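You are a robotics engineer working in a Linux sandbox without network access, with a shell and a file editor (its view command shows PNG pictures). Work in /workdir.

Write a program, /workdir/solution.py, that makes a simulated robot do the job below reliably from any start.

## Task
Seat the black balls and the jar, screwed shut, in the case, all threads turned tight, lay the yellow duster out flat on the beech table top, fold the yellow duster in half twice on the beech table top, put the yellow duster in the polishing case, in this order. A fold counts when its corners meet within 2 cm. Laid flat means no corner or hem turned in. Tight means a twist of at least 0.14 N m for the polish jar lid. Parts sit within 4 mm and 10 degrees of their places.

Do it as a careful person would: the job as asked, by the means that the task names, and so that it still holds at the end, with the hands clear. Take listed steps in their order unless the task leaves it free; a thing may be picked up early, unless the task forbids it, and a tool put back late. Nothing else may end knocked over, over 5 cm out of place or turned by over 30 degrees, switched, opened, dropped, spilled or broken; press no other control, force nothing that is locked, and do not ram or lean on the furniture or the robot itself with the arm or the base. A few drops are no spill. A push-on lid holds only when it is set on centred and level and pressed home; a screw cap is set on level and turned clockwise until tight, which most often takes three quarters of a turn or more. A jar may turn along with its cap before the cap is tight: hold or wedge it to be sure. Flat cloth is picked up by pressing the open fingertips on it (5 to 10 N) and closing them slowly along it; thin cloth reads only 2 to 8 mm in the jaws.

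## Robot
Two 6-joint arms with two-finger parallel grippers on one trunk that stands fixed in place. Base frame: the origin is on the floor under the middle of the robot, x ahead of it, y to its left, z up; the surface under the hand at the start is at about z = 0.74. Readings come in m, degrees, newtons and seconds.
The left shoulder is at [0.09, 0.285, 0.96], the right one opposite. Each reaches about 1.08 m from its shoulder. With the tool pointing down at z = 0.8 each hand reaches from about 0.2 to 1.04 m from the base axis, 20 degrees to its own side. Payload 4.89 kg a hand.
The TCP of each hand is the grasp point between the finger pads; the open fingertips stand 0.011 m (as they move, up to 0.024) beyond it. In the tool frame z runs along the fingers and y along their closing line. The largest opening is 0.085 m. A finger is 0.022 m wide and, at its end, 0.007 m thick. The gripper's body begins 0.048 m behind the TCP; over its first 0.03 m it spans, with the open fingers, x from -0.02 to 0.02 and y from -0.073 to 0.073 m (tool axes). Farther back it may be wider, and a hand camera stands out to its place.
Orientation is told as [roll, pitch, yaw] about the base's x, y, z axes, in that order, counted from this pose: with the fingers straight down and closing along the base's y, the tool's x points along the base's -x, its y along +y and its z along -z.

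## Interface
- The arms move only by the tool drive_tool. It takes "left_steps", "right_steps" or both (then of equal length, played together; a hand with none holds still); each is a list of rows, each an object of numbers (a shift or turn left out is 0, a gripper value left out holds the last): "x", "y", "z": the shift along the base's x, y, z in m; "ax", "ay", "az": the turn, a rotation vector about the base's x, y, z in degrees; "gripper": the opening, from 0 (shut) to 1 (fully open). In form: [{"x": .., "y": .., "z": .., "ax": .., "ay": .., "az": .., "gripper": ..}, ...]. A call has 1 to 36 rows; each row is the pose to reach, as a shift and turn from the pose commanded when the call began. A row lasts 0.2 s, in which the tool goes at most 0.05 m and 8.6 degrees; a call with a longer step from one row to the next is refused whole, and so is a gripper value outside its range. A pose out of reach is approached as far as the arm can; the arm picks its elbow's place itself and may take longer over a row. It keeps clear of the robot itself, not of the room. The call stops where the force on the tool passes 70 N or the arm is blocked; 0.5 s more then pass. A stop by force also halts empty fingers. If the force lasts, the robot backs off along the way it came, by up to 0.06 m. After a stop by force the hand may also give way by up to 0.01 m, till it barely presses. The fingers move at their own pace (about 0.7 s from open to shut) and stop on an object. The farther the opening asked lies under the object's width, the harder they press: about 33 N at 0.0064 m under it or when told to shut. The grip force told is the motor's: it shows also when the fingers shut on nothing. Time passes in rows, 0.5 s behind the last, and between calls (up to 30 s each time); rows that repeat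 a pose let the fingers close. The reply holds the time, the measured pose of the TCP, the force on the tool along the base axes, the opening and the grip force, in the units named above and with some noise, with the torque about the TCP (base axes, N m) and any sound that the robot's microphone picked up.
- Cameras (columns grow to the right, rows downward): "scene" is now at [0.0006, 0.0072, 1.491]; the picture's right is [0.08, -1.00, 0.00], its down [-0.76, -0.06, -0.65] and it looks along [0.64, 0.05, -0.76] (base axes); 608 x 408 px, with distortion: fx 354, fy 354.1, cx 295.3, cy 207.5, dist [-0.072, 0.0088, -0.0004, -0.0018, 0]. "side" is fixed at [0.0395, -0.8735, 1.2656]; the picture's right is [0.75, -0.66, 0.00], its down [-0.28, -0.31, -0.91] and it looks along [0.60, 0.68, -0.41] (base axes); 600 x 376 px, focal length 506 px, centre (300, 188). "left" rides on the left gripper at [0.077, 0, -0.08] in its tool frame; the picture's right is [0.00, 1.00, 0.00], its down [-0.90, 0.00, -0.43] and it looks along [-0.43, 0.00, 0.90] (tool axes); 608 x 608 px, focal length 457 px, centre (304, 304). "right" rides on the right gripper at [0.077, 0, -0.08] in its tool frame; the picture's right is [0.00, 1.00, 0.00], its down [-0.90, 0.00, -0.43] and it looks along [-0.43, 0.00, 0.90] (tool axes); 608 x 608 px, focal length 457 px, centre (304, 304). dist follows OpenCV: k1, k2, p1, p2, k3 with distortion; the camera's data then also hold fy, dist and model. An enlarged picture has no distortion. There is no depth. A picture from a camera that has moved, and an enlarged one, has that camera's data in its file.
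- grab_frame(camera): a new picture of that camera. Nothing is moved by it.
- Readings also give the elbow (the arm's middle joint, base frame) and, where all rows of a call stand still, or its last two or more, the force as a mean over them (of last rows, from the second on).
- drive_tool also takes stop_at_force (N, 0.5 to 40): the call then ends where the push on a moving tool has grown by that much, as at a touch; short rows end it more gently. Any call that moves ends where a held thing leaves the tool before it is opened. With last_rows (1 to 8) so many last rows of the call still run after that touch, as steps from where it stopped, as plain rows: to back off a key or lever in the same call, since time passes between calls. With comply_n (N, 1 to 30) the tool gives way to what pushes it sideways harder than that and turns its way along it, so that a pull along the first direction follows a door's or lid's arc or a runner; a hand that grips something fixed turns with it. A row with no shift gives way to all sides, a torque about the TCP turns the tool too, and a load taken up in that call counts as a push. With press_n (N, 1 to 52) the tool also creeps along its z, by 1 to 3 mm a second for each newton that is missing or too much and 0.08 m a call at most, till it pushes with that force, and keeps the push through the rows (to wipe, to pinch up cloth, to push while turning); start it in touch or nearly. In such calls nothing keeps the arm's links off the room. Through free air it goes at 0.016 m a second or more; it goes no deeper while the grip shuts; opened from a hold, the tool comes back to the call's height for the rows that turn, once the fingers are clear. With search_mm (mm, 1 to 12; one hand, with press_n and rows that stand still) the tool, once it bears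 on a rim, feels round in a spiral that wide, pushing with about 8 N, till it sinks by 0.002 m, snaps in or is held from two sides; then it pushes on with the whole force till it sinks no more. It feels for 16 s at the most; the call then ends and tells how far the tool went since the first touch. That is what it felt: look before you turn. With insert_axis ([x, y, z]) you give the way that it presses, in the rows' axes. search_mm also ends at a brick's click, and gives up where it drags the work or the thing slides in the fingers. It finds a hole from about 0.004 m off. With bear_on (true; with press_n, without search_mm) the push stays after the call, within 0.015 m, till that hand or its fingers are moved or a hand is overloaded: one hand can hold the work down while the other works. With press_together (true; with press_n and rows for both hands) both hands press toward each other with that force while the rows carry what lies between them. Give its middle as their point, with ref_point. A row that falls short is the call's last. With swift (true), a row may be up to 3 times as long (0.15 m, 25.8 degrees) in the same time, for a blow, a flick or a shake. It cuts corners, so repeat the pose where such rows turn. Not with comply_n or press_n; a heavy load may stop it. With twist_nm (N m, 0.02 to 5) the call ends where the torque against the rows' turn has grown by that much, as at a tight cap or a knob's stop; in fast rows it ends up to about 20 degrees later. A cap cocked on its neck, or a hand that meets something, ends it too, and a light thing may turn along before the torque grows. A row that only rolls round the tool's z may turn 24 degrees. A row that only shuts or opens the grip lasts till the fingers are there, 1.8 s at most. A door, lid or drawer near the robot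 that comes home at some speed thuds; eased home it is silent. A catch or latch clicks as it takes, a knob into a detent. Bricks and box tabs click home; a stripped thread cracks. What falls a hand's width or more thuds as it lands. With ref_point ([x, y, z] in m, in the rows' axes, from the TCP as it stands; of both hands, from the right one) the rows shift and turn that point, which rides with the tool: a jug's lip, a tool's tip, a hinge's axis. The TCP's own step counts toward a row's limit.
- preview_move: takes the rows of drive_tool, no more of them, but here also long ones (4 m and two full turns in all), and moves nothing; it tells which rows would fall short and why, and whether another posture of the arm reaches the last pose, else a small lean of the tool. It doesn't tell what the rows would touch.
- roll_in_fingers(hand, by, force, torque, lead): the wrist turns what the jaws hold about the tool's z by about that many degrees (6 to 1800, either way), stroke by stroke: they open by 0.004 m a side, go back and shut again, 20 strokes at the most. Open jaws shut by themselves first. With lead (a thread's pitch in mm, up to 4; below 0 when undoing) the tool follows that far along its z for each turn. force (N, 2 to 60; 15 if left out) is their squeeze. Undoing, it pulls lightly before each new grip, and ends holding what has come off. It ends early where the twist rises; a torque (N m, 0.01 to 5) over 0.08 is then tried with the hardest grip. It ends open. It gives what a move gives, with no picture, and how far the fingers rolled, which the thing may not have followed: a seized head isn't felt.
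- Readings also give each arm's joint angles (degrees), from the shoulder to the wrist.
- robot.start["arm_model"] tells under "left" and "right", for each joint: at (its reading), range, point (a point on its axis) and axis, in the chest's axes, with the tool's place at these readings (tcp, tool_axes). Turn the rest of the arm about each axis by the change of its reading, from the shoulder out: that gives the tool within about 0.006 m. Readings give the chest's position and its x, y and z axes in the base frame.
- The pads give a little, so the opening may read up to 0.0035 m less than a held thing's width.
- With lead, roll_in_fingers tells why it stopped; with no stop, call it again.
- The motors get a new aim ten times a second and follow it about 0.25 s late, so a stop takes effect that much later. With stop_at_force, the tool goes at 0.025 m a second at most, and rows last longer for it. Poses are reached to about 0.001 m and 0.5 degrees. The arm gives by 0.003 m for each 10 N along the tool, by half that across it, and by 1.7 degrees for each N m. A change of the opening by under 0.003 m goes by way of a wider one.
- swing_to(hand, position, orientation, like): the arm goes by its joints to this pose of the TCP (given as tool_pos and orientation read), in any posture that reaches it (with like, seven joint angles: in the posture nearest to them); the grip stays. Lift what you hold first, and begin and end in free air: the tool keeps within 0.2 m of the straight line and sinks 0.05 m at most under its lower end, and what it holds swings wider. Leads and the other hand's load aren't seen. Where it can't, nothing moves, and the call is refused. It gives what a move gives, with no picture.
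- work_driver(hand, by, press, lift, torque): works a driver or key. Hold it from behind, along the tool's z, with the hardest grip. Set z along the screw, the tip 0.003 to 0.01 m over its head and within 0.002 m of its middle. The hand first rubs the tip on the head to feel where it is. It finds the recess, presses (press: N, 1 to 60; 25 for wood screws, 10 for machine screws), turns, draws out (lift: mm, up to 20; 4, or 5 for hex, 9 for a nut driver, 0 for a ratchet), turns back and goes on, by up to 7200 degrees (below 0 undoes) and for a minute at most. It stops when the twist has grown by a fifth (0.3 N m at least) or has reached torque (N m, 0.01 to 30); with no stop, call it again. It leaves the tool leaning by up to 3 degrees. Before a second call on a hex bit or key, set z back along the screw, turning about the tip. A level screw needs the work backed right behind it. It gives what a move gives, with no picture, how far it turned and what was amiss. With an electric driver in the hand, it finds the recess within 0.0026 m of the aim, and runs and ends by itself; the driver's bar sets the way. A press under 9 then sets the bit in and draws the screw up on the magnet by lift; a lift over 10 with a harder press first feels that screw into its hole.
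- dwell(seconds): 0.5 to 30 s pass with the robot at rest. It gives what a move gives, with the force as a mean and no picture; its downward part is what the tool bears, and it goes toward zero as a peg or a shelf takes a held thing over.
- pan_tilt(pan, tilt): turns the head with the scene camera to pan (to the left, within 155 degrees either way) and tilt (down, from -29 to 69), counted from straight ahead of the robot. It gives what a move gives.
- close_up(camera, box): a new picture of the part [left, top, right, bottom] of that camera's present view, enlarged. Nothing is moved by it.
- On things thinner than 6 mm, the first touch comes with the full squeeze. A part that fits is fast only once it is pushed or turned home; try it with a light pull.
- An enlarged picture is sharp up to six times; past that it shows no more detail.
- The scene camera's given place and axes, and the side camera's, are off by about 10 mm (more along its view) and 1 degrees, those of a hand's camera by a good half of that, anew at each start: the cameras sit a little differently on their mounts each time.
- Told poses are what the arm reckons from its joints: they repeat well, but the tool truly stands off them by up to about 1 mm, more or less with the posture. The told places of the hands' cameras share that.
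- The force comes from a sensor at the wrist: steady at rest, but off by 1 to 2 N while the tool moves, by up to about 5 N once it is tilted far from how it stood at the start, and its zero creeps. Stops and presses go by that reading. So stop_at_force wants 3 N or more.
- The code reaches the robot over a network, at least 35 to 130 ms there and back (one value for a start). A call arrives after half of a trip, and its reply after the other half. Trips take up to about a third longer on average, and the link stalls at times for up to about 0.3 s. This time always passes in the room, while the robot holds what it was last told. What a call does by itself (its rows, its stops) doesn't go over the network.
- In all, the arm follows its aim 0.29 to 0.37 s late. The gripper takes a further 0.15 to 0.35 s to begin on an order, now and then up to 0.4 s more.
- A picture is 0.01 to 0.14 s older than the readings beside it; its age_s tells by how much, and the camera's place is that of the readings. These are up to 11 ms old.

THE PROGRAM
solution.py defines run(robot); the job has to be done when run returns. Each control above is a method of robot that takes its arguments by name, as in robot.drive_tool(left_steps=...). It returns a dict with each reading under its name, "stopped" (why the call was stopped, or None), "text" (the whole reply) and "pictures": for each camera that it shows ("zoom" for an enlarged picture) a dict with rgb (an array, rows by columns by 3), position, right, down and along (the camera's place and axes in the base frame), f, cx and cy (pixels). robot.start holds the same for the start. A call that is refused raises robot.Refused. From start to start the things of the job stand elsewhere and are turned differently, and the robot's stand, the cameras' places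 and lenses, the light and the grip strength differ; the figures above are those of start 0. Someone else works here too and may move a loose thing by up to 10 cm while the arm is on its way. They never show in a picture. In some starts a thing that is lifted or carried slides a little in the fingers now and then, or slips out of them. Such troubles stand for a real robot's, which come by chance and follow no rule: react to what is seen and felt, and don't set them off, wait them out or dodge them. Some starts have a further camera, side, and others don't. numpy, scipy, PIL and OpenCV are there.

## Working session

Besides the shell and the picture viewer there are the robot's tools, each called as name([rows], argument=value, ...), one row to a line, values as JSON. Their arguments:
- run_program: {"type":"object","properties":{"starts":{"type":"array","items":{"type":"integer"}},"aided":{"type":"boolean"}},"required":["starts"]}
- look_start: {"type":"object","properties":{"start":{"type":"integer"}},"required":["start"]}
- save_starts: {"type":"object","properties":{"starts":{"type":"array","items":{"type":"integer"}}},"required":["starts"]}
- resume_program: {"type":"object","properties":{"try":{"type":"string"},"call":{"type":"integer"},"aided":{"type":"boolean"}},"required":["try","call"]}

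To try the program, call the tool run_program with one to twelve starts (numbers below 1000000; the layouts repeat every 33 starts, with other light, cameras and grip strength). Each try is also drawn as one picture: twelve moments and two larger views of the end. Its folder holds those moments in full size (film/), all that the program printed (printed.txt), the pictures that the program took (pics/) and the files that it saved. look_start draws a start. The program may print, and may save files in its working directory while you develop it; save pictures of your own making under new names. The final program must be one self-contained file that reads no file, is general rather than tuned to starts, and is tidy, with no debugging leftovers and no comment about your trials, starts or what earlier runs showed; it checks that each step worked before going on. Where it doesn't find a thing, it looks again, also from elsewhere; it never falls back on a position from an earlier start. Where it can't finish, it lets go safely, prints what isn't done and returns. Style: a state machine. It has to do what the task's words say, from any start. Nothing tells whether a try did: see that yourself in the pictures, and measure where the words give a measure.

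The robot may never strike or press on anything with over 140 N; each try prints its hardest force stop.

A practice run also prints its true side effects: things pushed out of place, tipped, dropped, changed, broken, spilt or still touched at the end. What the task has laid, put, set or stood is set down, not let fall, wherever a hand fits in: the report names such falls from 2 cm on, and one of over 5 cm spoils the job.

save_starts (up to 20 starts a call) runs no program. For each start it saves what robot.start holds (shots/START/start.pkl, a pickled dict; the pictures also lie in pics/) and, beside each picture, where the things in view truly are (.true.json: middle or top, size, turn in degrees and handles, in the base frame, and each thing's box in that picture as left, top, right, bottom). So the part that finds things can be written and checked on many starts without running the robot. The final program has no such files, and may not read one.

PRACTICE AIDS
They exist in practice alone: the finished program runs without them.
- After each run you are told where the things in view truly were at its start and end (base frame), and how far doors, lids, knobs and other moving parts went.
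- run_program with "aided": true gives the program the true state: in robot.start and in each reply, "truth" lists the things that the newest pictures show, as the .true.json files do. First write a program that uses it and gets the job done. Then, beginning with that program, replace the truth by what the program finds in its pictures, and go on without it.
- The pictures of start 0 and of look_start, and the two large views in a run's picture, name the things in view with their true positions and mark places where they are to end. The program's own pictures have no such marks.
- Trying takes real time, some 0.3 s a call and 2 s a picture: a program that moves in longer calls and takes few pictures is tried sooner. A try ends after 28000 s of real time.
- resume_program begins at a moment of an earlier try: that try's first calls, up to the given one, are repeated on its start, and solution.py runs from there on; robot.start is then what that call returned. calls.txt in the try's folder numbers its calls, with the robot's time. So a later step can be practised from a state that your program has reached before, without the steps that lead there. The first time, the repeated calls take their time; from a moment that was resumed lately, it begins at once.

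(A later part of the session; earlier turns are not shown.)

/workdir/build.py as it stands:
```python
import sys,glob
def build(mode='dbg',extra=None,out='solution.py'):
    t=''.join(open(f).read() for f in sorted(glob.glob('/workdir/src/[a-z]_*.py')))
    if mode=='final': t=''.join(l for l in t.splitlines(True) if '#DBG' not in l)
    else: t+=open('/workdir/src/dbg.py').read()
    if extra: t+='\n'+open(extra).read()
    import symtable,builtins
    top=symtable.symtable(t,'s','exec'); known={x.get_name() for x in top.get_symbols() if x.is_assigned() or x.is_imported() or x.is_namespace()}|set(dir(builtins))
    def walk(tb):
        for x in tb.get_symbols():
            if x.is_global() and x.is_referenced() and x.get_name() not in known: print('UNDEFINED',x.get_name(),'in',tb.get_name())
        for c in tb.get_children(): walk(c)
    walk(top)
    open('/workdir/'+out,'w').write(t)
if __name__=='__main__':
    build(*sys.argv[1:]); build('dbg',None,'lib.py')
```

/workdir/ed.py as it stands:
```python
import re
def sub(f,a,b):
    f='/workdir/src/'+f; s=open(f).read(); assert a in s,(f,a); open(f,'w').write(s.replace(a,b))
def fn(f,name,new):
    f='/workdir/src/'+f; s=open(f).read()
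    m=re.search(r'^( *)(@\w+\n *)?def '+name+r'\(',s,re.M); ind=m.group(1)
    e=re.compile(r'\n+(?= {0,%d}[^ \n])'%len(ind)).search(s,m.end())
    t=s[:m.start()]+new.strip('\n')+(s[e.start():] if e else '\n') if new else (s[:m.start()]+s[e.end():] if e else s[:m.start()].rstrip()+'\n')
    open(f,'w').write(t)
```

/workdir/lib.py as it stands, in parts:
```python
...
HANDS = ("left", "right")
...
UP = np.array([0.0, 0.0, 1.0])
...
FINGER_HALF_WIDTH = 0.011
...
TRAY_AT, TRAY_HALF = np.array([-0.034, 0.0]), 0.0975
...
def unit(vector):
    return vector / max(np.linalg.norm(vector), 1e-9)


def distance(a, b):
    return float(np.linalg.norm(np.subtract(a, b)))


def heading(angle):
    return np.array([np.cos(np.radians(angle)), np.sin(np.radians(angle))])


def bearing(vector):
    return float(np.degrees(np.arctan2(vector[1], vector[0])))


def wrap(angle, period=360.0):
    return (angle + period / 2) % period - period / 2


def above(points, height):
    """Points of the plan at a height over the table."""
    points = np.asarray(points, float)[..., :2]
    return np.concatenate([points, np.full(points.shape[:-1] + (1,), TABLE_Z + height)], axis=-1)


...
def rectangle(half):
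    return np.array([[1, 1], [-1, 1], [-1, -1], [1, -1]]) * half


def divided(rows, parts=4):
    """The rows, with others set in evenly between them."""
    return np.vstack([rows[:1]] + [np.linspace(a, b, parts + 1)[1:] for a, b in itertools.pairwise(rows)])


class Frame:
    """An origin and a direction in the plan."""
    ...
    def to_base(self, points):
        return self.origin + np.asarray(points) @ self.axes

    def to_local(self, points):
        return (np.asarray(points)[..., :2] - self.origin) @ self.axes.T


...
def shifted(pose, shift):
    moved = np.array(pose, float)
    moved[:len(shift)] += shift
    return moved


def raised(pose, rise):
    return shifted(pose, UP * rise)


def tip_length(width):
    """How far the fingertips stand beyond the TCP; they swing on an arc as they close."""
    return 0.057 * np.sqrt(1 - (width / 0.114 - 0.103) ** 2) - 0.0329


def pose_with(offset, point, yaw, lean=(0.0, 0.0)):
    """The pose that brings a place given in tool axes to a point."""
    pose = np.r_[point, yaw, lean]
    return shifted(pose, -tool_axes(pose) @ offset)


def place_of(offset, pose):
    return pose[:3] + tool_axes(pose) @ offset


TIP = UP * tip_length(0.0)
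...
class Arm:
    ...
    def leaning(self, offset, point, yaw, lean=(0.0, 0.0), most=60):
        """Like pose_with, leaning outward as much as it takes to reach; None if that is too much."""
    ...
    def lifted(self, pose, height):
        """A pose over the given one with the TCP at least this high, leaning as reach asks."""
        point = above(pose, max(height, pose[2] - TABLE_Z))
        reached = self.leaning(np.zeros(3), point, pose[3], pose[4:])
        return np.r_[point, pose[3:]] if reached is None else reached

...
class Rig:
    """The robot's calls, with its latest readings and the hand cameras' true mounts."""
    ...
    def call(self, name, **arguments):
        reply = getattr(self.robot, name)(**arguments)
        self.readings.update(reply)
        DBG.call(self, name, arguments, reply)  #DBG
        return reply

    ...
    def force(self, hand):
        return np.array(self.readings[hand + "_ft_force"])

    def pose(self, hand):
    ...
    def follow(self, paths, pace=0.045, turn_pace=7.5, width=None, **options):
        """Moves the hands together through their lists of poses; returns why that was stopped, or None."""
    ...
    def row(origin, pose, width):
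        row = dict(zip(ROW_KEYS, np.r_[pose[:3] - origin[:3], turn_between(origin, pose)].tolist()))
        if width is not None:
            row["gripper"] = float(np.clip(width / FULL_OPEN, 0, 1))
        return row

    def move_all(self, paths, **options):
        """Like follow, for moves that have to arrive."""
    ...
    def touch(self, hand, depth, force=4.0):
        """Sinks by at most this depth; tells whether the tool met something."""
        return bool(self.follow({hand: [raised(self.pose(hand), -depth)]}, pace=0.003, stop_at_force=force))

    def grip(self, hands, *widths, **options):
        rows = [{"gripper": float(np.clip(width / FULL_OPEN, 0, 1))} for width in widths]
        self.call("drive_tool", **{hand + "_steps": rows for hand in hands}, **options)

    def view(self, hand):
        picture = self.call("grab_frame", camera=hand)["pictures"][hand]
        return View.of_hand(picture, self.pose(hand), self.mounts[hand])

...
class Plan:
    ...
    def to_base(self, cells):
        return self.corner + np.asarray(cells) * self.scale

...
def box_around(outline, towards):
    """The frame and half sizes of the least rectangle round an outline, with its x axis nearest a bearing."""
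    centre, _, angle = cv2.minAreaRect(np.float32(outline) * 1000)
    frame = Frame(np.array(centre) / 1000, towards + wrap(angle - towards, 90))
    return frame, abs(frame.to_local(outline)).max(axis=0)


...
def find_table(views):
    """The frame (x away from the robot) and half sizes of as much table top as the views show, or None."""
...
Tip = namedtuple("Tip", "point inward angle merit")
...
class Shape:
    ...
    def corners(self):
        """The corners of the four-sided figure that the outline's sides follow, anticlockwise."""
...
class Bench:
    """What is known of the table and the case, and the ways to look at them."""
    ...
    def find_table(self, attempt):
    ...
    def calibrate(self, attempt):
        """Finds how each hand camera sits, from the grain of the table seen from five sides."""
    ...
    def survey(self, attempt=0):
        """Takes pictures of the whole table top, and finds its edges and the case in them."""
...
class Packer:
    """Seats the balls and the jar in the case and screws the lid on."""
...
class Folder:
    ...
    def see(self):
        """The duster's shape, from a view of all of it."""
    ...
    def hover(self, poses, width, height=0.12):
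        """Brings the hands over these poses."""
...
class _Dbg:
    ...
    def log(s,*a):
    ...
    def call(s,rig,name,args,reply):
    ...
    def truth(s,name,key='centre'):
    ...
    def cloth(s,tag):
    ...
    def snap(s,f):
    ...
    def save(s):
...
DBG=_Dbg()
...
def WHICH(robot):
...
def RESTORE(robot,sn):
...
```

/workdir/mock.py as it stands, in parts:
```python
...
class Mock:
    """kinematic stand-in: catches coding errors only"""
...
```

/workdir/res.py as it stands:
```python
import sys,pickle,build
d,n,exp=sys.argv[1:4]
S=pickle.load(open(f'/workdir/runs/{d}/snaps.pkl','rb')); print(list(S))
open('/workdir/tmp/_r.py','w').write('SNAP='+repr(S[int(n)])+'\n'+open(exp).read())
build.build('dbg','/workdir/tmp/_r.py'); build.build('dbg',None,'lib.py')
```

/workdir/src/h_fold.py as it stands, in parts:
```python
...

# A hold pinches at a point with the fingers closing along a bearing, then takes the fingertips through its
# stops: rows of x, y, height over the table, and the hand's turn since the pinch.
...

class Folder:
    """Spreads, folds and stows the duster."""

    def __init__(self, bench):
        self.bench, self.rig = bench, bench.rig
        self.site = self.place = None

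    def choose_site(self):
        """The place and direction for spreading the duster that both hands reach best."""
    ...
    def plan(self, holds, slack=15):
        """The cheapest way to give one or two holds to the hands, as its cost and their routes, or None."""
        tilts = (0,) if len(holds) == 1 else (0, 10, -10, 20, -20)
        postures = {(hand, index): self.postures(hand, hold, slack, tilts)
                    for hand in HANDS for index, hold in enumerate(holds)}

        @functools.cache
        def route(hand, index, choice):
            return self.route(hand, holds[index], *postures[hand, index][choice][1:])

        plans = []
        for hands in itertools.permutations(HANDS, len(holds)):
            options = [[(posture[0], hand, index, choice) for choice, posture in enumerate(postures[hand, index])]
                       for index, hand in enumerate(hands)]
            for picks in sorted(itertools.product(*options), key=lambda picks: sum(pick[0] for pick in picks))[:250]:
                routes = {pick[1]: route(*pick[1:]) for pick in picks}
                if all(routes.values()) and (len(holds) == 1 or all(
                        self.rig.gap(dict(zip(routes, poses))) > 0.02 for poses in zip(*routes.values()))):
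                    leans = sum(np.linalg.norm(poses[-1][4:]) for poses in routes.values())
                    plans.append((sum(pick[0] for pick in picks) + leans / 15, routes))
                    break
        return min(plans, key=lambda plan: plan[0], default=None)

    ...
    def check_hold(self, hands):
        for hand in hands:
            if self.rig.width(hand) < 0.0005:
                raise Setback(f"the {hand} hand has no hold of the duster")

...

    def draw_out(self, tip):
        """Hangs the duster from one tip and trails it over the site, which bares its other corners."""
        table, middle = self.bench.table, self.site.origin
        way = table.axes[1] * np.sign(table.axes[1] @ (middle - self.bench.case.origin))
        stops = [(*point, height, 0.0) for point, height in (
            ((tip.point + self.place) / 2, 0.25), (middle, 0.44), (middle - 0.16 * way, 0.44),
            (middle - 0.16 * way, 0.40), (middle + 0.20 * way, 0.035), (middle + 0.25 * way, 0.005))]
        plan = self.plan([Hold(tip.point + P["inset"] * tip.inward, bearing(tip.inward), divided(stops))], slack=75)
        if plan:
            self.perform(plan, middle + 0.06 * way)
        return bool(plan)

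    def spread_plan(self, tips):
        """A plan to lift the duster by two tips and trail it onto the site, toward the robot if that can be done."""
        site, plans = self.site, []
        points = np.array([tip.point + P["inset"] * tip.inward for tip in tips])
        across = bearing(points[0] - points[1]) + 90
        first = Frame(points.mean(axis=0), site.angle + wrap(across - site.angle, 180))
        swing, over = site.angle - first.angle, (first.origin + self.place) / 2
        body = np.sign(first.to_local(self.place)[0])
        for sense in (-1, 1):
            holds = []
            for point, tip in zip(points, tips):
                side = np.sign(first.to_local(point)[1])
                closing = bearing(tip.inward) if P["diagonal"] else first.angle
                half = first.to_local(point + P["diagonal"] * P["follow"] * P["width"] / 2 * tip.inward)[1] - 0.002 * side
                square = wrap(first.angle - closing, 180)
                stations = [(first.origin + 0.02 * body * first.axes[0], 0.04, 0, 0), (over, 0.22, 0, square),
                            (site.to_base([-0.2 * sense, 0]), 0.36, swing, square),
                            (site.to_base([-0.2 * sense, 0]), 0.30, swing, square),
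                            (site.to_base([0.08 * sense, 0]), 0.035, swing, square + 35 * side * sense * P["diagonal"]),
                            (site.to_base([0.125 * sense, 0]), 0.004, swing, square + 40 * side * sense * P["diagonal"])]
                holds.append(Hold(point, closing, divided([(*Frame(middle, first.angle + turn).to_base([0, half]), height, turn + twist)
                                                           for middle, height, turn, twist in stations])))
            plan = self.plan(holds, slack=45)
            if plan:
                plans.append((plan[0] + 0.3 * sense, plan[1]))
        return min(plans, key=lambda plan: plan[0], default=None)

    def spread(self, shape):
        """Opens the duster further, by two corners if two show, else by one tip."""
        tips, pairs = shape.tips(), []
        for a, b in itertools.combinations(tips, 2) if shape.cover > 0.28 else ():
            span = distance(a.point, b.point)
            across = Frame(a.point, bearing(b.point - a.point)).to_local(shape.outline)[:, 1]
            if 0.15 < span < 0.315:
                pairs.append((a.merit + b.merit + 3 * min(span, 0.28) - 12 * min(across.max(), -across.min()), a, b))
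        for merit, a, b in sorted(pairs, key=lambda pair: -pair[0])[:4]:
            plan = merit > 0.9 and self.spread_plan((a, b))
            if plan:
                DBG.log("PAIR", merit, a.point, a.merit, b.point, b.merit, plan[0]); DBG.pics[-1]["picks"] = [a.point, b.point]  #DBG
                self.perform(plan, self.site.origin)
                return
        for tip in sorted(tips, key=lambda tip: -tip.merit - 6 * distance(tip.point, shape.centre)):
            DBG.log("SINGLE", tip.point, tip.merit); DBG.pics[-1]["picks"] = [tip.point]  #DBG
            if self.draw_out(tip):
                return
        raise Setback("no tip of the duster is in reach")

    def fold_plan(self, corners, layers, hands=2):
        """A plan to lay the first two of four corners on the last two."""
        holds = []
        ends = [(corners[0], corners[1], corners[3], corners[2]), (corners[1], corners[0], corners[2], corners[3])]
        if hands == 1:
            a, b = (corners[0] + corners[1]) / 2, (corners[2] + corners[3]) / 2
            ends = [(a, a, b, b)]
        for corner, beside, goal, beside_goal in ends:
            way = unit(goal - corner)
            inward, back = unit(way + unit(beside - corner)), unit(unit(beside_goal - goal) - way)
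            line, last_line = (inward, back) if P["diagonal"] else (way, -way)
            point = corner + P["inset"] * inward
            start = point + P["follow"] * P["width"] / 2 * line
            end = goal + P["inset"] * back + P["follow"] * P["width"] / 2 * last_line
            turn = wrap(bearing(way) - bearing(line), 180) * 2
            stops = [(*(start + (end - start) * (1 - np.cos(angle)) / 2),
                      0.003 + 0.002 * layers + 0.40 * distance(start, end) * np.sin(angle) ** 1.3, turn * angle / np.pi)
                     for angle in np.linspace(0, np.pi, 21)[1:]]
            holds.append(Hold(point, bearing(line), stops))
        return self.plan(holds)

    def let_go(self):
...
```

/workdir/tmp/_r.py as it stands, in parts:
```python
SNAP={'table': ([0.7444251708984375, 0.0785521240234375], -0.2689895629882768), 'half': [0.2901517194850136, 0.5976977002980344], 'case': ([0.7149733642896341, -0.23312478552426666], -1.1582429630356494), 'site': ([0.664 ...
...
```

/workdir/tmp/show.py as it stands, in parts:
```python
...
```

View /workdir/tmp/m.png

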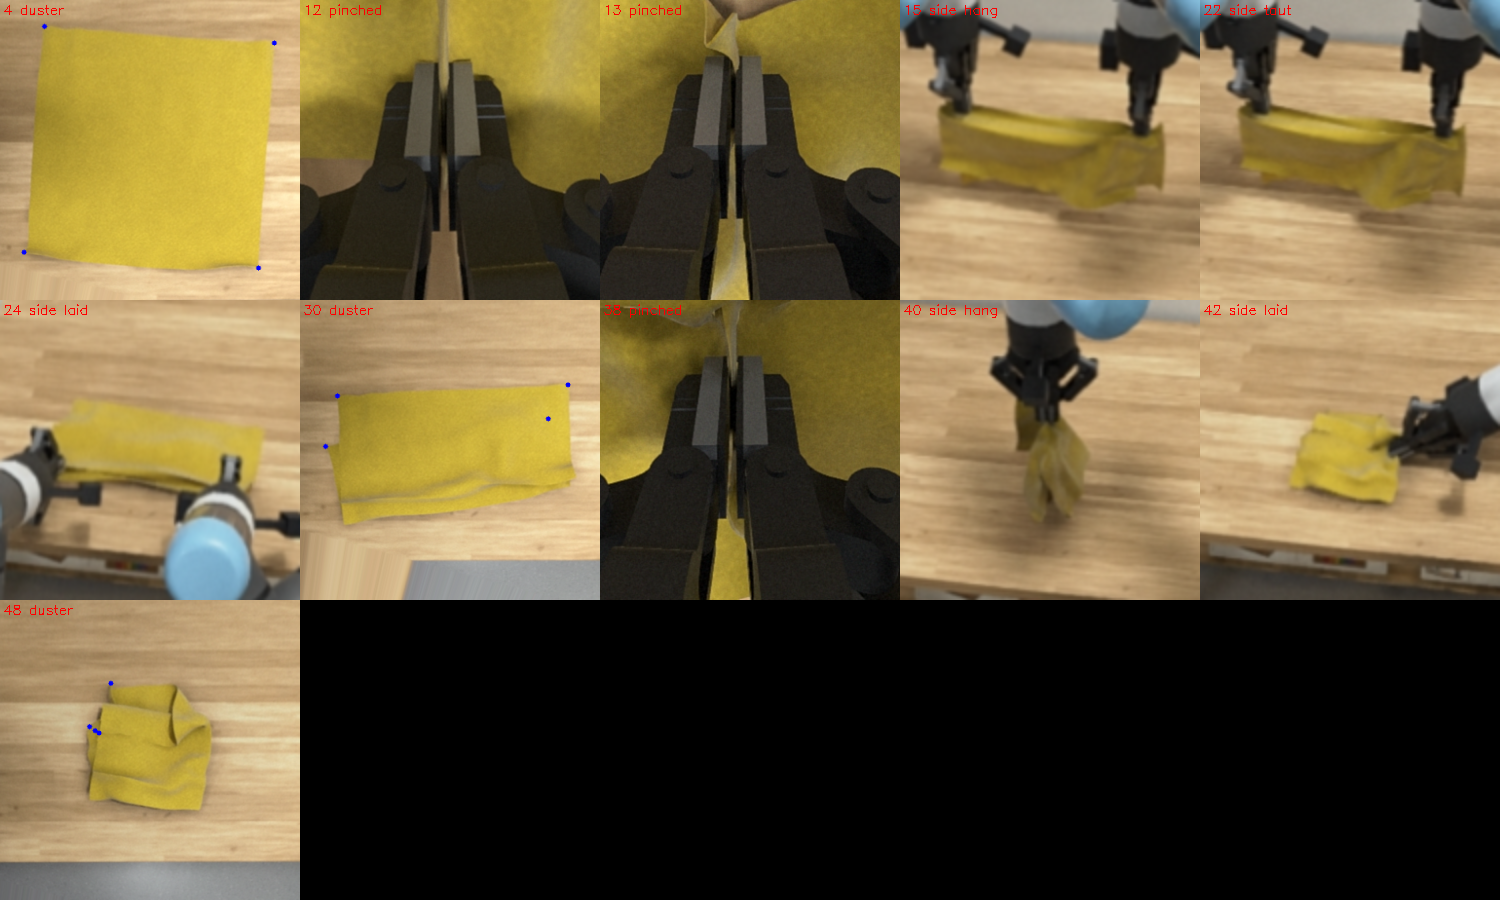

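```bash
cd /workdir; cat > exp/e10.py <<'E'
def run(robot):
    rig,b,f=RESTORE(robot,SNAP)
    def K():
        rig.call('grab_frame',camera='scene'); return np.array(DBG.truth('yellow duster')[0]['own_corners'])
    def wr(h): return np.r_[rig.force(h),rig.readings[h+'_ft_torque']]
    try:
      for width,press,off,level in ((0.05,8,0.0,0),(0.07,10,0.07,0),(0.05,8,-0.07,1),(0.035,10,0.035,1)):
        sh=f.see(); C=np.roll(sh.corners(),-np.argmin(sh.corners().sum(1)),0)
        way=unit(C[0]+C[3]-C[1]-C[2]); r,l=(C[0]+C[1])/2+off*way,(C[2]+C[3])/2+off*way; u=unit(l-r)
        pts={'left':l-0.02*u,'right':r+0.02*u}
        yaw={h:bearing(u) for h in pts}; poses={h:pose_with(TIP,above(p,0),yaw[h]) for h,p in pts.items()}
        f.hover(poses,width); rig.move_all({h:[raised(p,0.04),raised(p,0.012)] for h,p in poses.items()},pace=0.025)
        rig.call('dwell',seconds=0.5); z={h:wr(h) for h in HANDS}; K0=K()
        def bal(t):
            o={}
            for h in HANDS:
                d=wr(h)-z[h]; tq=d[3:]-np.cross([0,0,-0.021],d[:3]); cop=np.array([-tq[1],tq[0]])/d[2]
                o[h]=cop@way/(rig.width(h)/2+0.004)
                DBG.log('BAL',t,h,'F %.1f bal %.2f side %.4f w %.4f z %.4f'%(d[2],o[h],cop@u,rig.width(h),rig.pose(h)[2]-tip_length(rig.width(h))),np.round(rig.pose(h)[4:],2))
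            return o
        for h in HANDS: rig.touch(h,0.02)
        rig.grip(HANDS,*[width]*5,press_n=press); o=bal('press')
        for i in range(2*level):
            ax=np.cross(UP,np.r_[way,0])
            rig.call('drive_tool',press_n=press,**{h+'_steps':[dict(ax=-0.5*o[h]*ax[0],ay=-0.5*o[h]*ax[1])]*4 for h in HANDS}); o=bal('level')
        for w0,w1 in ((width,width/2),(width/2,0)):
            rig.grip(HANDS,*np.linspace(w0,w1,8),press_n=press); bal('close'); DBG.log('BAL moved',np.round((K()-K0)[:,:2]@way*1000))
        for h in HANDS: rig.view(h); DBG.pics[-1]['tag']='pinched'
        rig.grip(HANDS,*np.linspace(0,width+0.006,12),press_n=press); DBG.log('BAL back',np.round((K()-K0)[:,:2]@way*1000))
        rig.move_all({h:[raised(rig.pose(h),0.1)] for h in HANDS})
      f.see()
    finally: DBG.save()
E
python3 res.py 009_start9 249 exp/e10.py 2>&1 | tail -3
```

```text
[174, 190, 208, 230, 249, 272, 293, 311]
```

resume_program(try="009_start9", call=249, aided=true)

```text
start 9: the program ran to its end; ended at 642 s after 89 calls; force stops 0; side effects: none; picture: runs/017_start9/film.png
truly, at the start (base frame, m): polish jar middle [0.52, -0.039, 0.763], turned -142.0 degrees; black ball middle [0.553, -0.45, 0.746], turned -70.0 degrees; black ball middle [0.497, -0.233, 0.746], turned 177.0 degrees; polish jar lid middle [0.487, -0.127, 0.746], turned 172.0 degrees; yellow duster middle [0.693, 0.479, 0.753], its own corners [[0.721, 0.483, 0.741], [0.749, 0.377, 0.742], [0.618, 0.484, 0.742], [0.691, 0.62, 0.741]], 24% lying open; beech table top top [0.743, 0.08, 0.74], turned 90.0 degrees; polishing case top [0.679, -0.235, 0.745], turned -90.0 degrees; ball rest middle [0.517, -0.318, 0.744], turned 0.0 degrees; polishing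 case middle [0.713, -0.235, 0.75], turned -90.0 degrees
truly, at the end (base frame, m): polish jar middle [0.807, -0.234, 0.767], turned -153.0 degrees; black ball middle [0.807, -0.304, 0.762], turned -59.0 degrees; polish jar lid middle [0.807, -0.234, 0.788], turned 64.0 degrees; yellow duster middle [0.626, 0.131, 0.743], its own corners [[0.523, 0.286, 0.753], [0.493, 0.0, 0.752], [0.74, -0.023, 0.741], [0.768, 0.265, 0.741]], 85% lying open; beech table top top [0.743, 0.08, 0.74], turned 90.0 degrees; polishing case top [0.681, -0.233, 0.745], turned -91.0 degrees; ball rest middle [0.517, -0.318, 0.744], turned 0.0 degrees
```

```bash
cd /workdir; D=runs/017_start9 C=7 W=250 python3 - < tmp/show.py; grep -E "BAL|TRUE" runs/017_start9/log.txt | cut -d' ' -f3- | cut -c1-160
```

```text
TRUE seen [[0.514, 0.286, 0.753], [0.494, -0.004, 0.753], [0.779, -0.029, 0.741], [0.8, 0.263, 0.741]] open 0.9900 top 0.7540 {}
BAL press left F 9.3 bal 0.60 side 0.0133 w 0.0504 z 0.7412 [0.1, -0.01]
BAL press right F 7.7 bal -0.01 side -0.0019 w 0.0508 z 0.7412 [-0.11, -0.19]
BAL close left F 8.0 bal 1.08 side 0.0089 w 0.0236 z 0.7414 [0.21, 0.19]
BAL close right F 8.5 bal 0.95 side 0.0005 w 0.0232 z 0.7413 [0.09, -0.11]
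BAL moved [-11.0, -13.0, 12.0, 11.0]
BAL close left F 5.7 bal 0.70 side 0.0163 w 0.0020 z 0.7414 [0.51, 0.07]
BAL close right F 7.8 bal 1.84 side 0.0049 w 0.0020 z 0.7413 [-0.32, -0.28]
BAL moved [-17.0, -17.0, 17.0, 16.0]
BAL back [6.0, -3.0, -2.0, 10.0]
TRUE seen [[0.508, 0.282, 0.752], [0.497, -0.006, 0.753], [0.781, -0.024, 0.741], [0.79, 0.27, 0.741]] open 0.9800 top 0.7540 {}
BAL press left F 9.7 bal 0.42 side 0.0068 w 0.0707 z 0.7411 [0.1, -0.0]
BAL press right F 11.4 bal 0.41 side 0.0048 w 0.0713 z 0.7413 [0.1, 0.1]
BAL close left F 9.6 bal 0.18 side 0.0012 w 0.0340 z 0.7413 [0.11, 0.2]
BAL close right F 11.5 bal 0.50 side 0.0066 w 0.0328 z 0.7412 [0.1, 0.1]
BAL moved [-20.0, -18.0, 16.0, 14.0]
BAL close left F 9.5 bal 0.41 side -0.0043 w 0.0029 z 0.7413 [0.41, 0.19]
BAL close right F 9.0 bal 0.35 side -0.0066 w 0.0020 z 0.7415 [-0.1, 0.2]
BAL moved [-33.0, -42.0, 30.0, 25.0]
BAL back [-0.0, -5.0, 30.0, 26.0]
TRUE seen [[0.508, 0.28, 0.755], [0.5, -0.004, 0.752], [0.751, -0.023, 0.741], [0.764, 0.27, 0.741]] open 0.8600 top 0.7610 {}
BAL press left F 5.9 bal 0.66 side 0.0157 w 0.0504 z 0.7413 [0.11, 0.2]
BAL press right F 9.2 bal 0.09 side -0.0017 w 0.0504 z 0.7412 [0.0, 0.0]
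BAL level left F 7.4 bal -0.06 side 0.0062 w 0.0504 z 0.7413 [0.01, 0.3]
BAL level right F 9.2 bal -0.22 side -0.0078 w 0.0504 z 0.7412 [0.0, 0.0]
BAL level left F 5.9 bal -0.32 side 0.0067 w 0.0504 z 0.7413 [0.01, 0.3]
BAL level right F 9.1 bal -0.18 side -0.0028 w 0.0504 z 0.7412 [0.0, 0.0]
BAL close left F 8.0 bal -0.35 side 0.0107 w 0.0236 z 0.7412 [0.02, 0.4]
BAL close right F 9.2 bal 0.37 side -0.0142 w 0.0239 z 0.7414 [0.3, -0.01]
BAL moved [0.0, 0.0, 12.0, 11.0]
BAL close left F 7.5 bal -0.77 side 0.0063 w 0.0020 z 0.7413 [0.22, 0.39]
BAL close right F 9.8 bal -1.69 side -0.0099 w 0.0020 z 0.7416 [0.19, -0.21]
BAL moved [0.0, 0.0, 25.0, 23.0]
BAL back [1.0, 0.0, 10.0, -4.0]
TRUE seen [[0.507, 0.281, 0.754], [0.5, -0.004, 0.752], [0.74, -0.023, 0.741], [0.768, 0.265, 0.741]] open 0.8500 top 0.7560 {}
BAL press left F 11.0 bal 0.05 side 0.0041 w 0.0356 z 0.7413 [0.01, 0.1]
BAL press right F 10.3 bal 0.94 side -0.0048 w 0.0353 z 0.7410 [0.11, 0.09]
BAL level left F 9.1 bal -0.04 side 0.0011 w 0.0356 z 0.7413 [0.01, 0.1]
BAL level right F 10.1 bal 0.55 side 0.0011 w 0.0353 z 0.7409 [-0.1, 0.01]
BAL level left F 9.1 bal 0.13 side 0.0009 w 0.0356 z 0.7413 [0.01, 0.1]
BAL level right F 10.1 bal 0.52 side 0.0023 w 0.0353 z 0.7409 [-0.1, 0.01]
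BAL close left F 9.2 bal 0.75 side -0.0035 w 0.0176 z 0.7412 [0.19, -0.11]
BAL close right F 11.9 bal 0.87 side -0.0044 w 0.0164 z 0.7414 [-0.38, 0.32]
BAL moved [-6.0, -8.0, 0.0, 0.0]
BAL close left F 0.4 bal -0.80 side -0.0604 w 0.0020 z 0.7414 [0.21, 0.19]
BAL close right F 0.9 bal 16.44 side -0.0742 w 0.0023 z 0.7416 [-0.19, 0.21]
BAL moved [-15.0, -7.0, 0.0, 0.0]
BAL back [-16.0, 7.0, 0.0, 0.0]
TRUE seen [[0.523, 0.286, 0.753], [0.493, 0.0, 0.752], [0.74, -0.023, 0.741], [0.768, 0.265, 0.741]] open 0.8500 top 0.7560 {}
```

View /workdir/tmp/m.png

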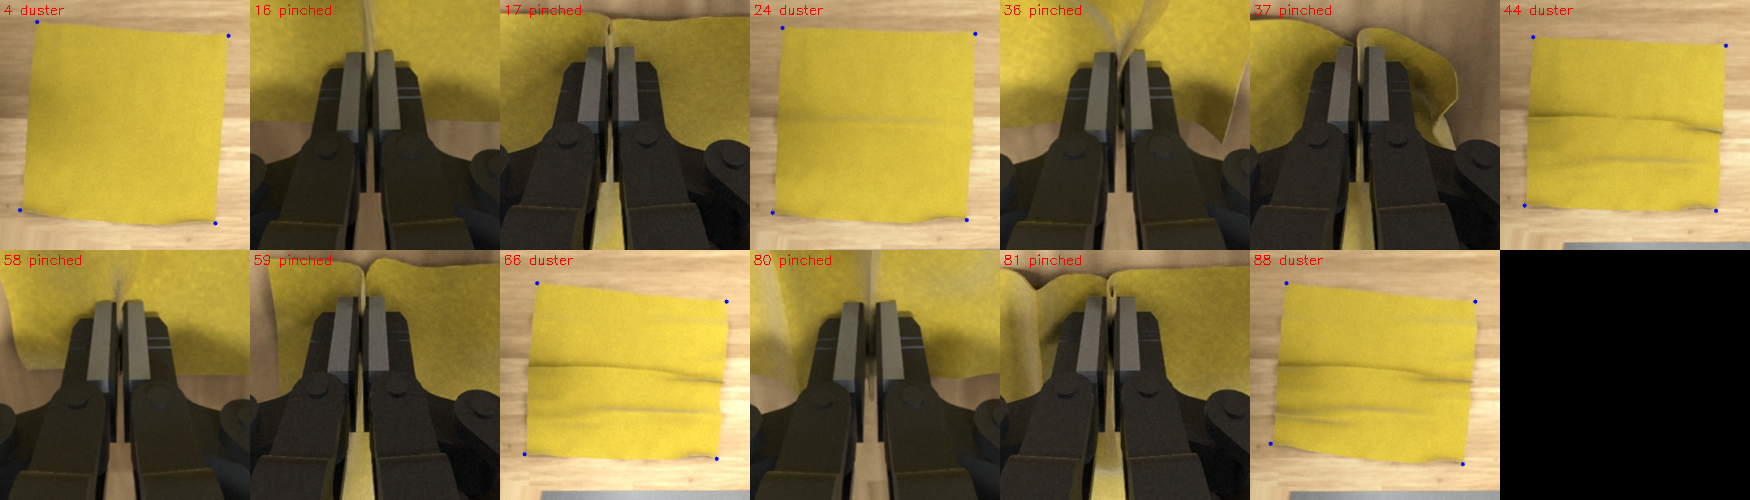

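```bash
cd /workdir; cp -r src tmp/src_009; python3 - <<'E'
from ed import *
F='h_fold.py'
s=open('src/'+F).read()
a=s.index('# A hold pinches'); b=s.index('class Folder')
s=s[:a]+'''# A hold sets the open fingers astride a point, closing along a bearing, then takes the fingertips through its
# stops: rows of x, y, height over the table, the hand's turn since the pinch, and its lean in x and y.
Hold = namedtuple("Hold", "point closing stops")
P = dict(bite=0.026, tilt=42, smooth=True, over=0.0)
PINCH_FORCE, SMOOTH_FORCE = 9, 4


'''+s[b:]
open('src/'+F,'w').write(s)
fn(F,'route','''
    def route(self, hand, hold, first, tilt):
        """The poses from a pinch through the stops of its hold, or None if one is out of reach."""
        poses = [first]
        for x, y, height, turn, *lean in hold.stops:
            yaw = first[3] + turn
            pose = self.rig.arms[hand].leaning(TIP, above((x, y), height), yaw, lean + tilt * heading(yaw), 76)
            if pose is None or np.linalg.norm(pose[4:]) > 50 + 60 * height:
                return None
            poses.append(pose)
        return [raised(pose, FINGER_HALF_WIDTH * np.sin(np.radians(np.linalg.norm(pose[4:])))) for pose in poses]
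''')
sub(F,"leans = sum(np.linalg.norm(poses[-1][4:]) for poses in routes.values())","leans = sum(distance(poses[-1][4:], hold.stops[-1][4:]) for poses, hold in zip(routes.values(), holds))")
sub(F,"leans / 15","leans / 30")
fn(F,'pinch','''
    def press_and_slide(self, routes, widths, force, fixed):
        """Presses the fingertips on the cloth and changes their opening; the one nearer a fixed point stays put."""
        rig, poses = self.rig, {hand: route[0] for hand, route in routes.items()}
        self.hover(poses, widths[0])
        rig.move_all({hand: [raised(pose, 0.04), raised(pose, 0.014)] for hand, pose in poses.items()}, pace=0.025)
        for hand in poses:
            rig.touch(hand, 0.02)
        rig.call("drive_tool", **{hand + "_steps": [{"z": 0.0}] * 5 for hand in poses}, press_n=force)
        steps, openings = {}, np.r_[np.linspace(*widths, 12), widths[1]]
        for hand, pose in poses.items():
            line = heading(pose[3] + 90)
            drift = 0 * line if fixed is None else line * np.sign(line @ (fixed - place_of(TIP, pose)[:2])) / 2
            steps[hand + "_steps"] = [rig.row(pose, shifted(pose, drift * (widths[0] - before)), opening)
                                      for before, opening in itertools.pairwise(openings)]
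        rig.call("drive_tool", **steps, press_n=force)
        rig.follow({hand: [raised(rig.pose(hand), 0.007)] for hand in poses}, pace=0.002, width=widths[1])
''')
sub(F,"< 0.0005","< 0.001")
fn(F,'release','''
    def withdraw(self, hands, shift=(0.0, 0.0)):
        rig = self.rig
        rig.follow({hand: [rig.arms[hand].lifted(shifted(rig.pose(hand), shift), height) for height in (0, 0.1)]
                    for hand in hands}, pace=0.012)

    def smooth(self, points, way):
        """Pins the cloth at these points with one finger each, and strokes it outward with the other."""
        plan = self.plan([Hold(point, bearing(way), [(*point, 0.02, 0, 0, 0)]) for point in points], slack=30)
        if plan:
            self.press_and_slide(plan[1], (0.003, 0.05), SMOOTH_FORCE, np.mean(points, axis=0) - way)
            self.withdraw(plan[1])
''')
fn(F,'perform','''
    def perform(self, plan, width, fixed, way):
        """Pinches, follows the routes of a plan, and draws the fingers off the cloth along a way."""
        rig, routes = self.rig, plan[1]
        self.press_and_slide(routes, (width, 0.0), PINCH_FORCE, fixed)
        for hand in routes: rig.view(hand); DBG.pics[-1]["tag"] = "pinched"  #DBG
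        self.check_hold(routes)
        rig.move_all({hand: poses[1:] for hand, poses in routes.items()}, pace=0.025)
        self.check_hold(routes)
        for hand in routes: rig.view(hand); DBG.pics[-1]["tag"] = "laid"  #DBG
        DBG.cloth("laid")  #DBG
        if way is not None:
            rig.follow({hand: [raised(rig.pose(hand), 0.003)] * 3 for hand in routes}, width=0.016)
            self.withdraw(routes, 0.045 * way)
''')
fn(F,'draw_out','''
    def draw_out(self, tip):
        """Hangs the duster from one tip and trails it over the site, which bares its other corners."""
        table, middle = self.bench.table, self.site.origin
        way = table.axes[1] * np.sign(table.axes[1] @ (middle - self.bench.case.origin))
        stops = [(*point, height, 0, 0, 0) for point, height in (
            ((tip.point + self.place) / 2, 0.25), (middle, 0.44), (middle - 0.16 * way, 0.44),
            (middle - 0.16 * way, 0.40), (middle + 0.20 * way, 0.035), (middle + 0.25 * way, 0.003))]
        plan = self.plan([Hold(tip.point + 0.017 * tip.inward, bearing(tip.inward), divided(stops))], slack=75)
        if plan:
            self.perform(plan, 0.04, self.place, way)
            self.place = middle + 0.06 * way
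        return bool(plan)
''')
fn(F,'spread_plan','''
    def spread_plan(self, tips):
        """A plan to lift the duster by two tips and trail it onto the site, and the way in which it trails."""
        site, plans = self.site, []
        points = np.array([tip.point + 0.02 * tip.inward for tip in tips])
        first = Frame(points.mean(axis=0), site.angle + wrap(bearing(points[0] - points[1]) + 90 - site.angle, 180))
        swing, body = site.angle - first.angle, np.sign(first.to_local(self.place)[0]) * first.axes[0]
        for sense in (-1, 1):
            way = sense * site.axes[0]
            stations = [(first.origin + 0.02 * body, 0.04, 0, 0), ((first.origin + self.place) / 2, 0.22, 0, 0)]
            stations += [(site.origin + along * way, height, swing, tilt) for along, height, tilt in (
                (-0.2, 0.36, 0), (-0.2, 0.30, 0), (0.07, 0.035, P["tilt"]), (0.115, 0.002, P["tilt"]))]
            plan = self.plan([Hold(point, first.angle, divided([
                (*Frame(middle, first.angle + turn).to_base(0.995 * first.to_local(point)), height, turn, *(-tilt * way))
                for middle, height, turn, tilt in stations])) for point in points], slack=45)
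            if plan:
                plans.append((plan, way))
        return min(plans, key=lambda choice: choice[0][0], default=None)
''')
sub(F,"plan = merit > 0.9 and self.spread_plan((a, b))\n            if plan:\n","choice = merit > 0.9 and self.spread_plan((a, b))\n            if choice:\n                plan, way = choice\n")
sub(F,"self.perform(plan, self.site.origin)\n","self.perform(plan, 0.04, self.place, way)\n                self.place = self.site.origin\n")
fn(F,'fold_plan','''
    def fold_plan(self, corners, hands):
        """A plan to lay the first two of four corners on the last two, with the points where the fingers end."""
        holds, ends = [], []
        for share in (0.06, 0.94) if hands == 2 else (0.5,):
            edge, goal = corners[[0, 3]] * (1 - share) + corners[[1, 2]] * share
            way = unit(goal - edge)
            start, end = edge + P["bite"] * way, goal - (P["bite"] - 0.002) * way
            stops = [(*(start + (end - start) * along), 0.004 + height * distance(start, end), 0, *(-tilt * P["tilt"] * way))
                     for along, height, tilt in ((0.02, 0.08, 0), (0.2, 0.28, 0), (0.5, 0.40, 0.1), (0.8, 0.29, 0.7),
                                                 (0.98 + P["over"], 0.11, 1), (1.0, 0.0, 1))]
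            holds.append(Hold(edge + (P["bite"] - 0.006) / 2 * way, bearing(way), divided(stops)))
            ends.append(end)
        plan = self.plan(holds, slack=30)
        return plan and (plan, np.array(ends), way)

    def trail_stops(self, point, end, way, length, turn=0.0, drag=0.04, floor=0.0):
        return divided([(*point, length / 2, 0, 0, 0), (*point, length + 0.04, 0, 0, 0)] + [
            (*(end - back * way), floor + height, turn, *(-tilt * way)) for back, height, tilt in (
                (length + drag, length + 0.04, 0), (length + drag, length + 0.01, 0), (0.6 * length, 0.7 * length, 33),
                (0.025, 0.024, 47), (0, 0.004, 47))])
''')
E
cat > exp/e11.py <<'E'
def run(robot):
    rig=Rig(robot); DBG.rig=rig; DBG.on=True; b=Bench(rig); p=Packer(b); f=Folder(b); S=WHICH(robot)
    v=dict(zip((0,1,2,3,4,5,6,7,8,9,11,12),'EEC EES EMC EMS eEC eES eMC eMS MEC MES MMC MMS'.split()))[S]; DBG.log('VARIANT',v,S)
    def tr(g):
        try: return g()
        except Setback as e: DBG.log('SETBACK',e); f.let_go()
    def see(t):
        sh=f.see(); DBG.pics[-1]['step']=t; DBG.snap(f); return sh
    def edge(sh,n,bite):
        P['bite']=bite; P['over']=0.045*(n==2)
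        C=sh.corners(); rolls=[np.roll(C,k,0) for k in range(4)]
        if n==2: rolls=[c for c in rolls if distance(c[0],c[1])<distance(c[1],c[2])]
        plans=[q for q in (f.fold_plan(c,3-n) for c in rolls) if q]
        plan,ends,way=min(plans,key=lambda q:q[0][0]); f.perform(plan,bite+0.006,sh.centre,way)
        see('raw%d'%n); f.smooth(ends-0.015*way,way); f.way=-way
    def mid(sh,n):
        C=sh.corners(); opts=[]
        for k in range(4):
            c=np.roll(C,k,0)
            if n==2 and distance(c[0],c[1])>distance(c[1],c[2]): continue
            way=unit(c[2]+c[3]-c[0]-c[1])
            pts=[(c[0]+c[3])/2*(1-s)+(c[1]+c[2])/2*s for s in((0.055,0.945) if n==1 else (0.5,))]
            q=f.plan([Hold(x,bearing(way),f.trail_stops(x,x+0.08*way,way,0.125)) for x in pts],0)
            if q: opts.append((q,way))
        plan,way=min(opts,key=lambda q:q[0][0]); f.perform(plan,0.045,None,way); f.way=way
    def stow(sh):
        box,half=box_around(sh.outline,bearing(f.way)); tray=b.case.to_base(TRAY_AT)
        if v[2]=='C':
            tn=wrap(b.case.angle-box.angle,90)
            plan=f.plan([Hold(box.origin,box.angle,divided([(*box.origin,0.04,0,0,0),(*box.origin,0.1,0,0,0),(*tray,0.1,tn,0,0),(*tray,0.05,tn,0,0),(*tray,0.015,tn,0,0)]))],0)
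            f.perform(plan,0.06,None,None); h=next(iter(plan[1])); rig.touch(h,0.015); rig.grip([h],*np.linspace(0.004,0.062,12),press_n=3); f.withdraw([h])
        else:
            x=box.to_base([half[0]-0.033,0]); opts=[]
            for k in range(4):
                way=heading(b.case.angle+90*k)
                q=k and f.plan([Hold(x,box.angle,f.trail_stops(x,tray+0.025*way,way,0.1,wrap(bearing(way)-box.angle),0.01,0.005))],0)
                if q: opts.append((q,way))
            plan,way=min(opts,key=lambda q:q[0][0]); f.perform(plan,0.044,None,way)
        f.place=tray
    try:
        b.find_table(0); b.calibrate(0); DBG.tag='survey'; b.survey(); DBG.tag=''
        for g in (p.seat_jar,p.screw_lid):
            for i in range(5):
                try:
                    if g(): break
                except Setback as e:
                    DBG.log('SETBACK',e); print(str(e)[:70]); rig.grip(['right'],.06); rig.follow({'right':[raised(rig.pose('right'),.05)]})
            else: break
        f.site=f.choose_site()
        for i in range(9):
            sh=see('s%d'%i); t=DBG.truth('yellow duster')[0]; K=np.array(t['own_corners'])
            if t['lies_open']>=0.96 and np.linalg.norm(K-np.roll(K,1,0),axis=1).min()>0.275: break
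            tr(lambda:f.spread(sh))
        else: return
        tr(lambda:mid(sh,1) if v[0]=='M' else edge(sh,1,0.03 if v[0]=='E' else 0.022)); sh=see('f1')
        tr(lambda:mid(sh,2) if v[1]=='M' else edge(sh,2,0.03)); sh=see('f2')
        tr(lambda:stow(sh)); see('in')
    finally: DBG.save()
E
cat > tmp/d.py <<'E'
from an import *
from mock import Mock
import time
for s,tb,cs in((0,((.743,.08),0),(.713,-.235)),(20,((.893,.13),0),(.863,-.185)),(31,((.943,.13),0),(.913,-.185)),(10,((.688,-.504),-45),(.42,-.682)),(17,((.643,.03),0),(.613,-.285))):
    rig=Rig(Mock(s));b=Bench(rig);f=Folder(b);b.table=Frame(*tb);b.half=np.array([.287,.595]);b.case=Frame(cs,tb[1]);rig.facing=tb[1]
    f.site=f.choose_site();f.place=f.site.origin;C=f.site.to_base(rectangle(.146));print(s,f.site.origin,f.site.angle)
    t=time.time()
    for k in range(4):
        c=np.roll(C,k,0);q=f.fold_plan(c,2);r=f.spread_plan([Tip(x,unit(f.place-x),90,1) for x in c[:2]])
        print('  fold',q and (round(q[0][0],2),q[2].round(1),[(h,p[0][3:].round(),p[-1][3:].round()) for h,p in q[0][1].items()]),'spread',r and (round(r[0][0],2),r[1].round(1)))
        if q: f.perform(q[0],.03,f.place,q[2]);f.smooth(q[1],q[2])
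    print(time.time()-t)
E
python3 build.py dbg exp/e11.py; cd tmp; cd ..; python3 - < tmp/d.py 2>&1 | sed 's/np.float64//g;s/array//g' | cut -c1-230; rm -f log.txt
```

```text
0 [0.666 0.14 ] 0.0
  fold ((0.31), ([ 0., -1.]), [('left', ([-0.,  0., -0.]), ([-0.,  8., 39.])), ('right', ([0., 0., 0.]), ([ 0.,  0., 42.]))]) spread ((1.2), ([-1., -0.]))
  fold ((0.37), ([-1.,  0.]), [('right', ([90.,  0.,  0.]), ([90., 42.,  0.])), ('left', ([-90.,  -0.,  -0.]), ([-90.,  42.,  -0.]))]) spread ((0.38), ([-1., -0.]))
  fold ((0.7), ([0., 1.]), [('right', ([-0.,  0., -0.]), ([ -0.,  14., -28.])), ('left', ([-0.,  0., -0.]), ([ -0.,   0., -42.]))]) spread ((1.2), ([-1., -0.]))
  fold ((1.44), ([1., 0.]), [('left', ([-90.,   0.,  -0.]), ([-90., -34.,  -0.])), ('right', ([90.,  0.,  0.]), ([ 90., -20.,   9.]))]) spread ((0.33), ([-1., -0.]))
18.556987524032593
20 [0.796 0.13 ] 0.0
  fold None spread ((1.86), ([-1., -0.]))
  fold ((1.69), ([-1.,  0.]), [('right', ([75.,  5., 19.]), ([75., 42.,  0.])), ('left', ([-90.,   0.,  -0.]), ([-90.,  42.,  -0.]))]) spread ((1.6), ([-1., -0.]))
  fold ((2.37), ([0., 1.]), [('right', ([ 0., 10.,  0.]), ([  0.,  30., -26.])), ('left', ([ 0., 14.,  0.]), ([  0.,   0., -42.]))]) spread ((1.93), ([-1., -0.]))
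  fold ((3.12), ([1., 0.]), [('left', ([-90.,   0.,  -0.]), ([-90.,  -8.,  -1.])), ('right', ([90.,  0.,  0.]), ([90.,  4., 15.]))]) spread ((0.35), ([-1., -0.]))
15.283214569091797
31 [0.846 0.13 ] 0.0
  fold None spread ((1.97), ([-1., -0.]))
  fold ((3.5), ([-1.,  0.]), [('right', ([60., 15., 26.]), ([60., 42.,  0.])), ('left', ([-75.,   4., -14.]), ([-75.,  42.,  -0.]))]) spread ((3.2), ([-1., -0.]))
  fold ((4.22), ([0., 1.]), [('right', ([ 0., 10.,  0.]), ([  0.,  37., -21.])), ('left', ([-30.,  21., -12.]), ([-30.,   9., -47.]))]) spread ((3.37), ([-1., -0.]))
  fold ((3.86), ([1., 0.]), [('left', ([-90.,   0.,  -0.]), ([-90.,   2.,  -1.])), ('right', ([90.,  0.,  0.]), ([90., 15., 18.]))]) spread ((0.36), ([-1., -0.]))
17.90565013885498
10 [ 0.71840559 -0.33641569] 45.0
  fold None spread ((1.44), ([-0.7, -0.7]))
  fold ((0.29), ([-0.7, -0.7]), [('right', ([-45.,   0.,  -0.]), ([-45.,  30.,  30.])), ('left', ([-45.,   0.,  -0.]), ([-45.,  35.,  24.]))]) spread ((0.29), ([-0.7, -0.7]))
  fold None spread None
  fold ((0.69), ([0.7, 0.7]), [('left', ([-45.,   0.,  -0.]), ([-45., -30., -30.])), ('right', ([-45.,   0.,  -0.]), ([-45., -10., -31.]))]) spread ((0.27), ([-0.7, -0.7]))
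8.633358240127563
17 [0.586 0.09 ] 0.0
  fold ((0.11), ([ 0., -1.]), [('left', ([-0.,  0., -0.]), ([-0.,  2., 41.])), ('right', ([-0.,  0., -0.]), ([-0.,  0., 42.]))]) spread ((1.27), ([-1., -0.]))
  fold ((0.34), ([-1.,  0.]), [('right', ([90.,  0.,  0.]), ([90., 42.,  0.])), ('left', ([-90.,   0.,  -0.]), ([-90.,  42.,  -0.]))]) spread ((0.35), ([-1., -0.]))
  fold ((0.11), ([0., 1.]), [('right', ([-0.,  0., -0.]), ([ -0.,   1., -41.])), ('left', ([-0.,  0., -0.]), ([ -0.,   0., -42.]))]) spread ((0.58), ([1., 0.]))
  fold ((0.47), ([1., 0.]), [('left', ([-90.,   0.,  -0.]), ([-90., -42.,  -0.])), ('right', ([90.,  0.,  0.]), ([ 90., -38.,   1.]))]) spread ((0.28), ([-1., -0.]))
15.706085205078125
```

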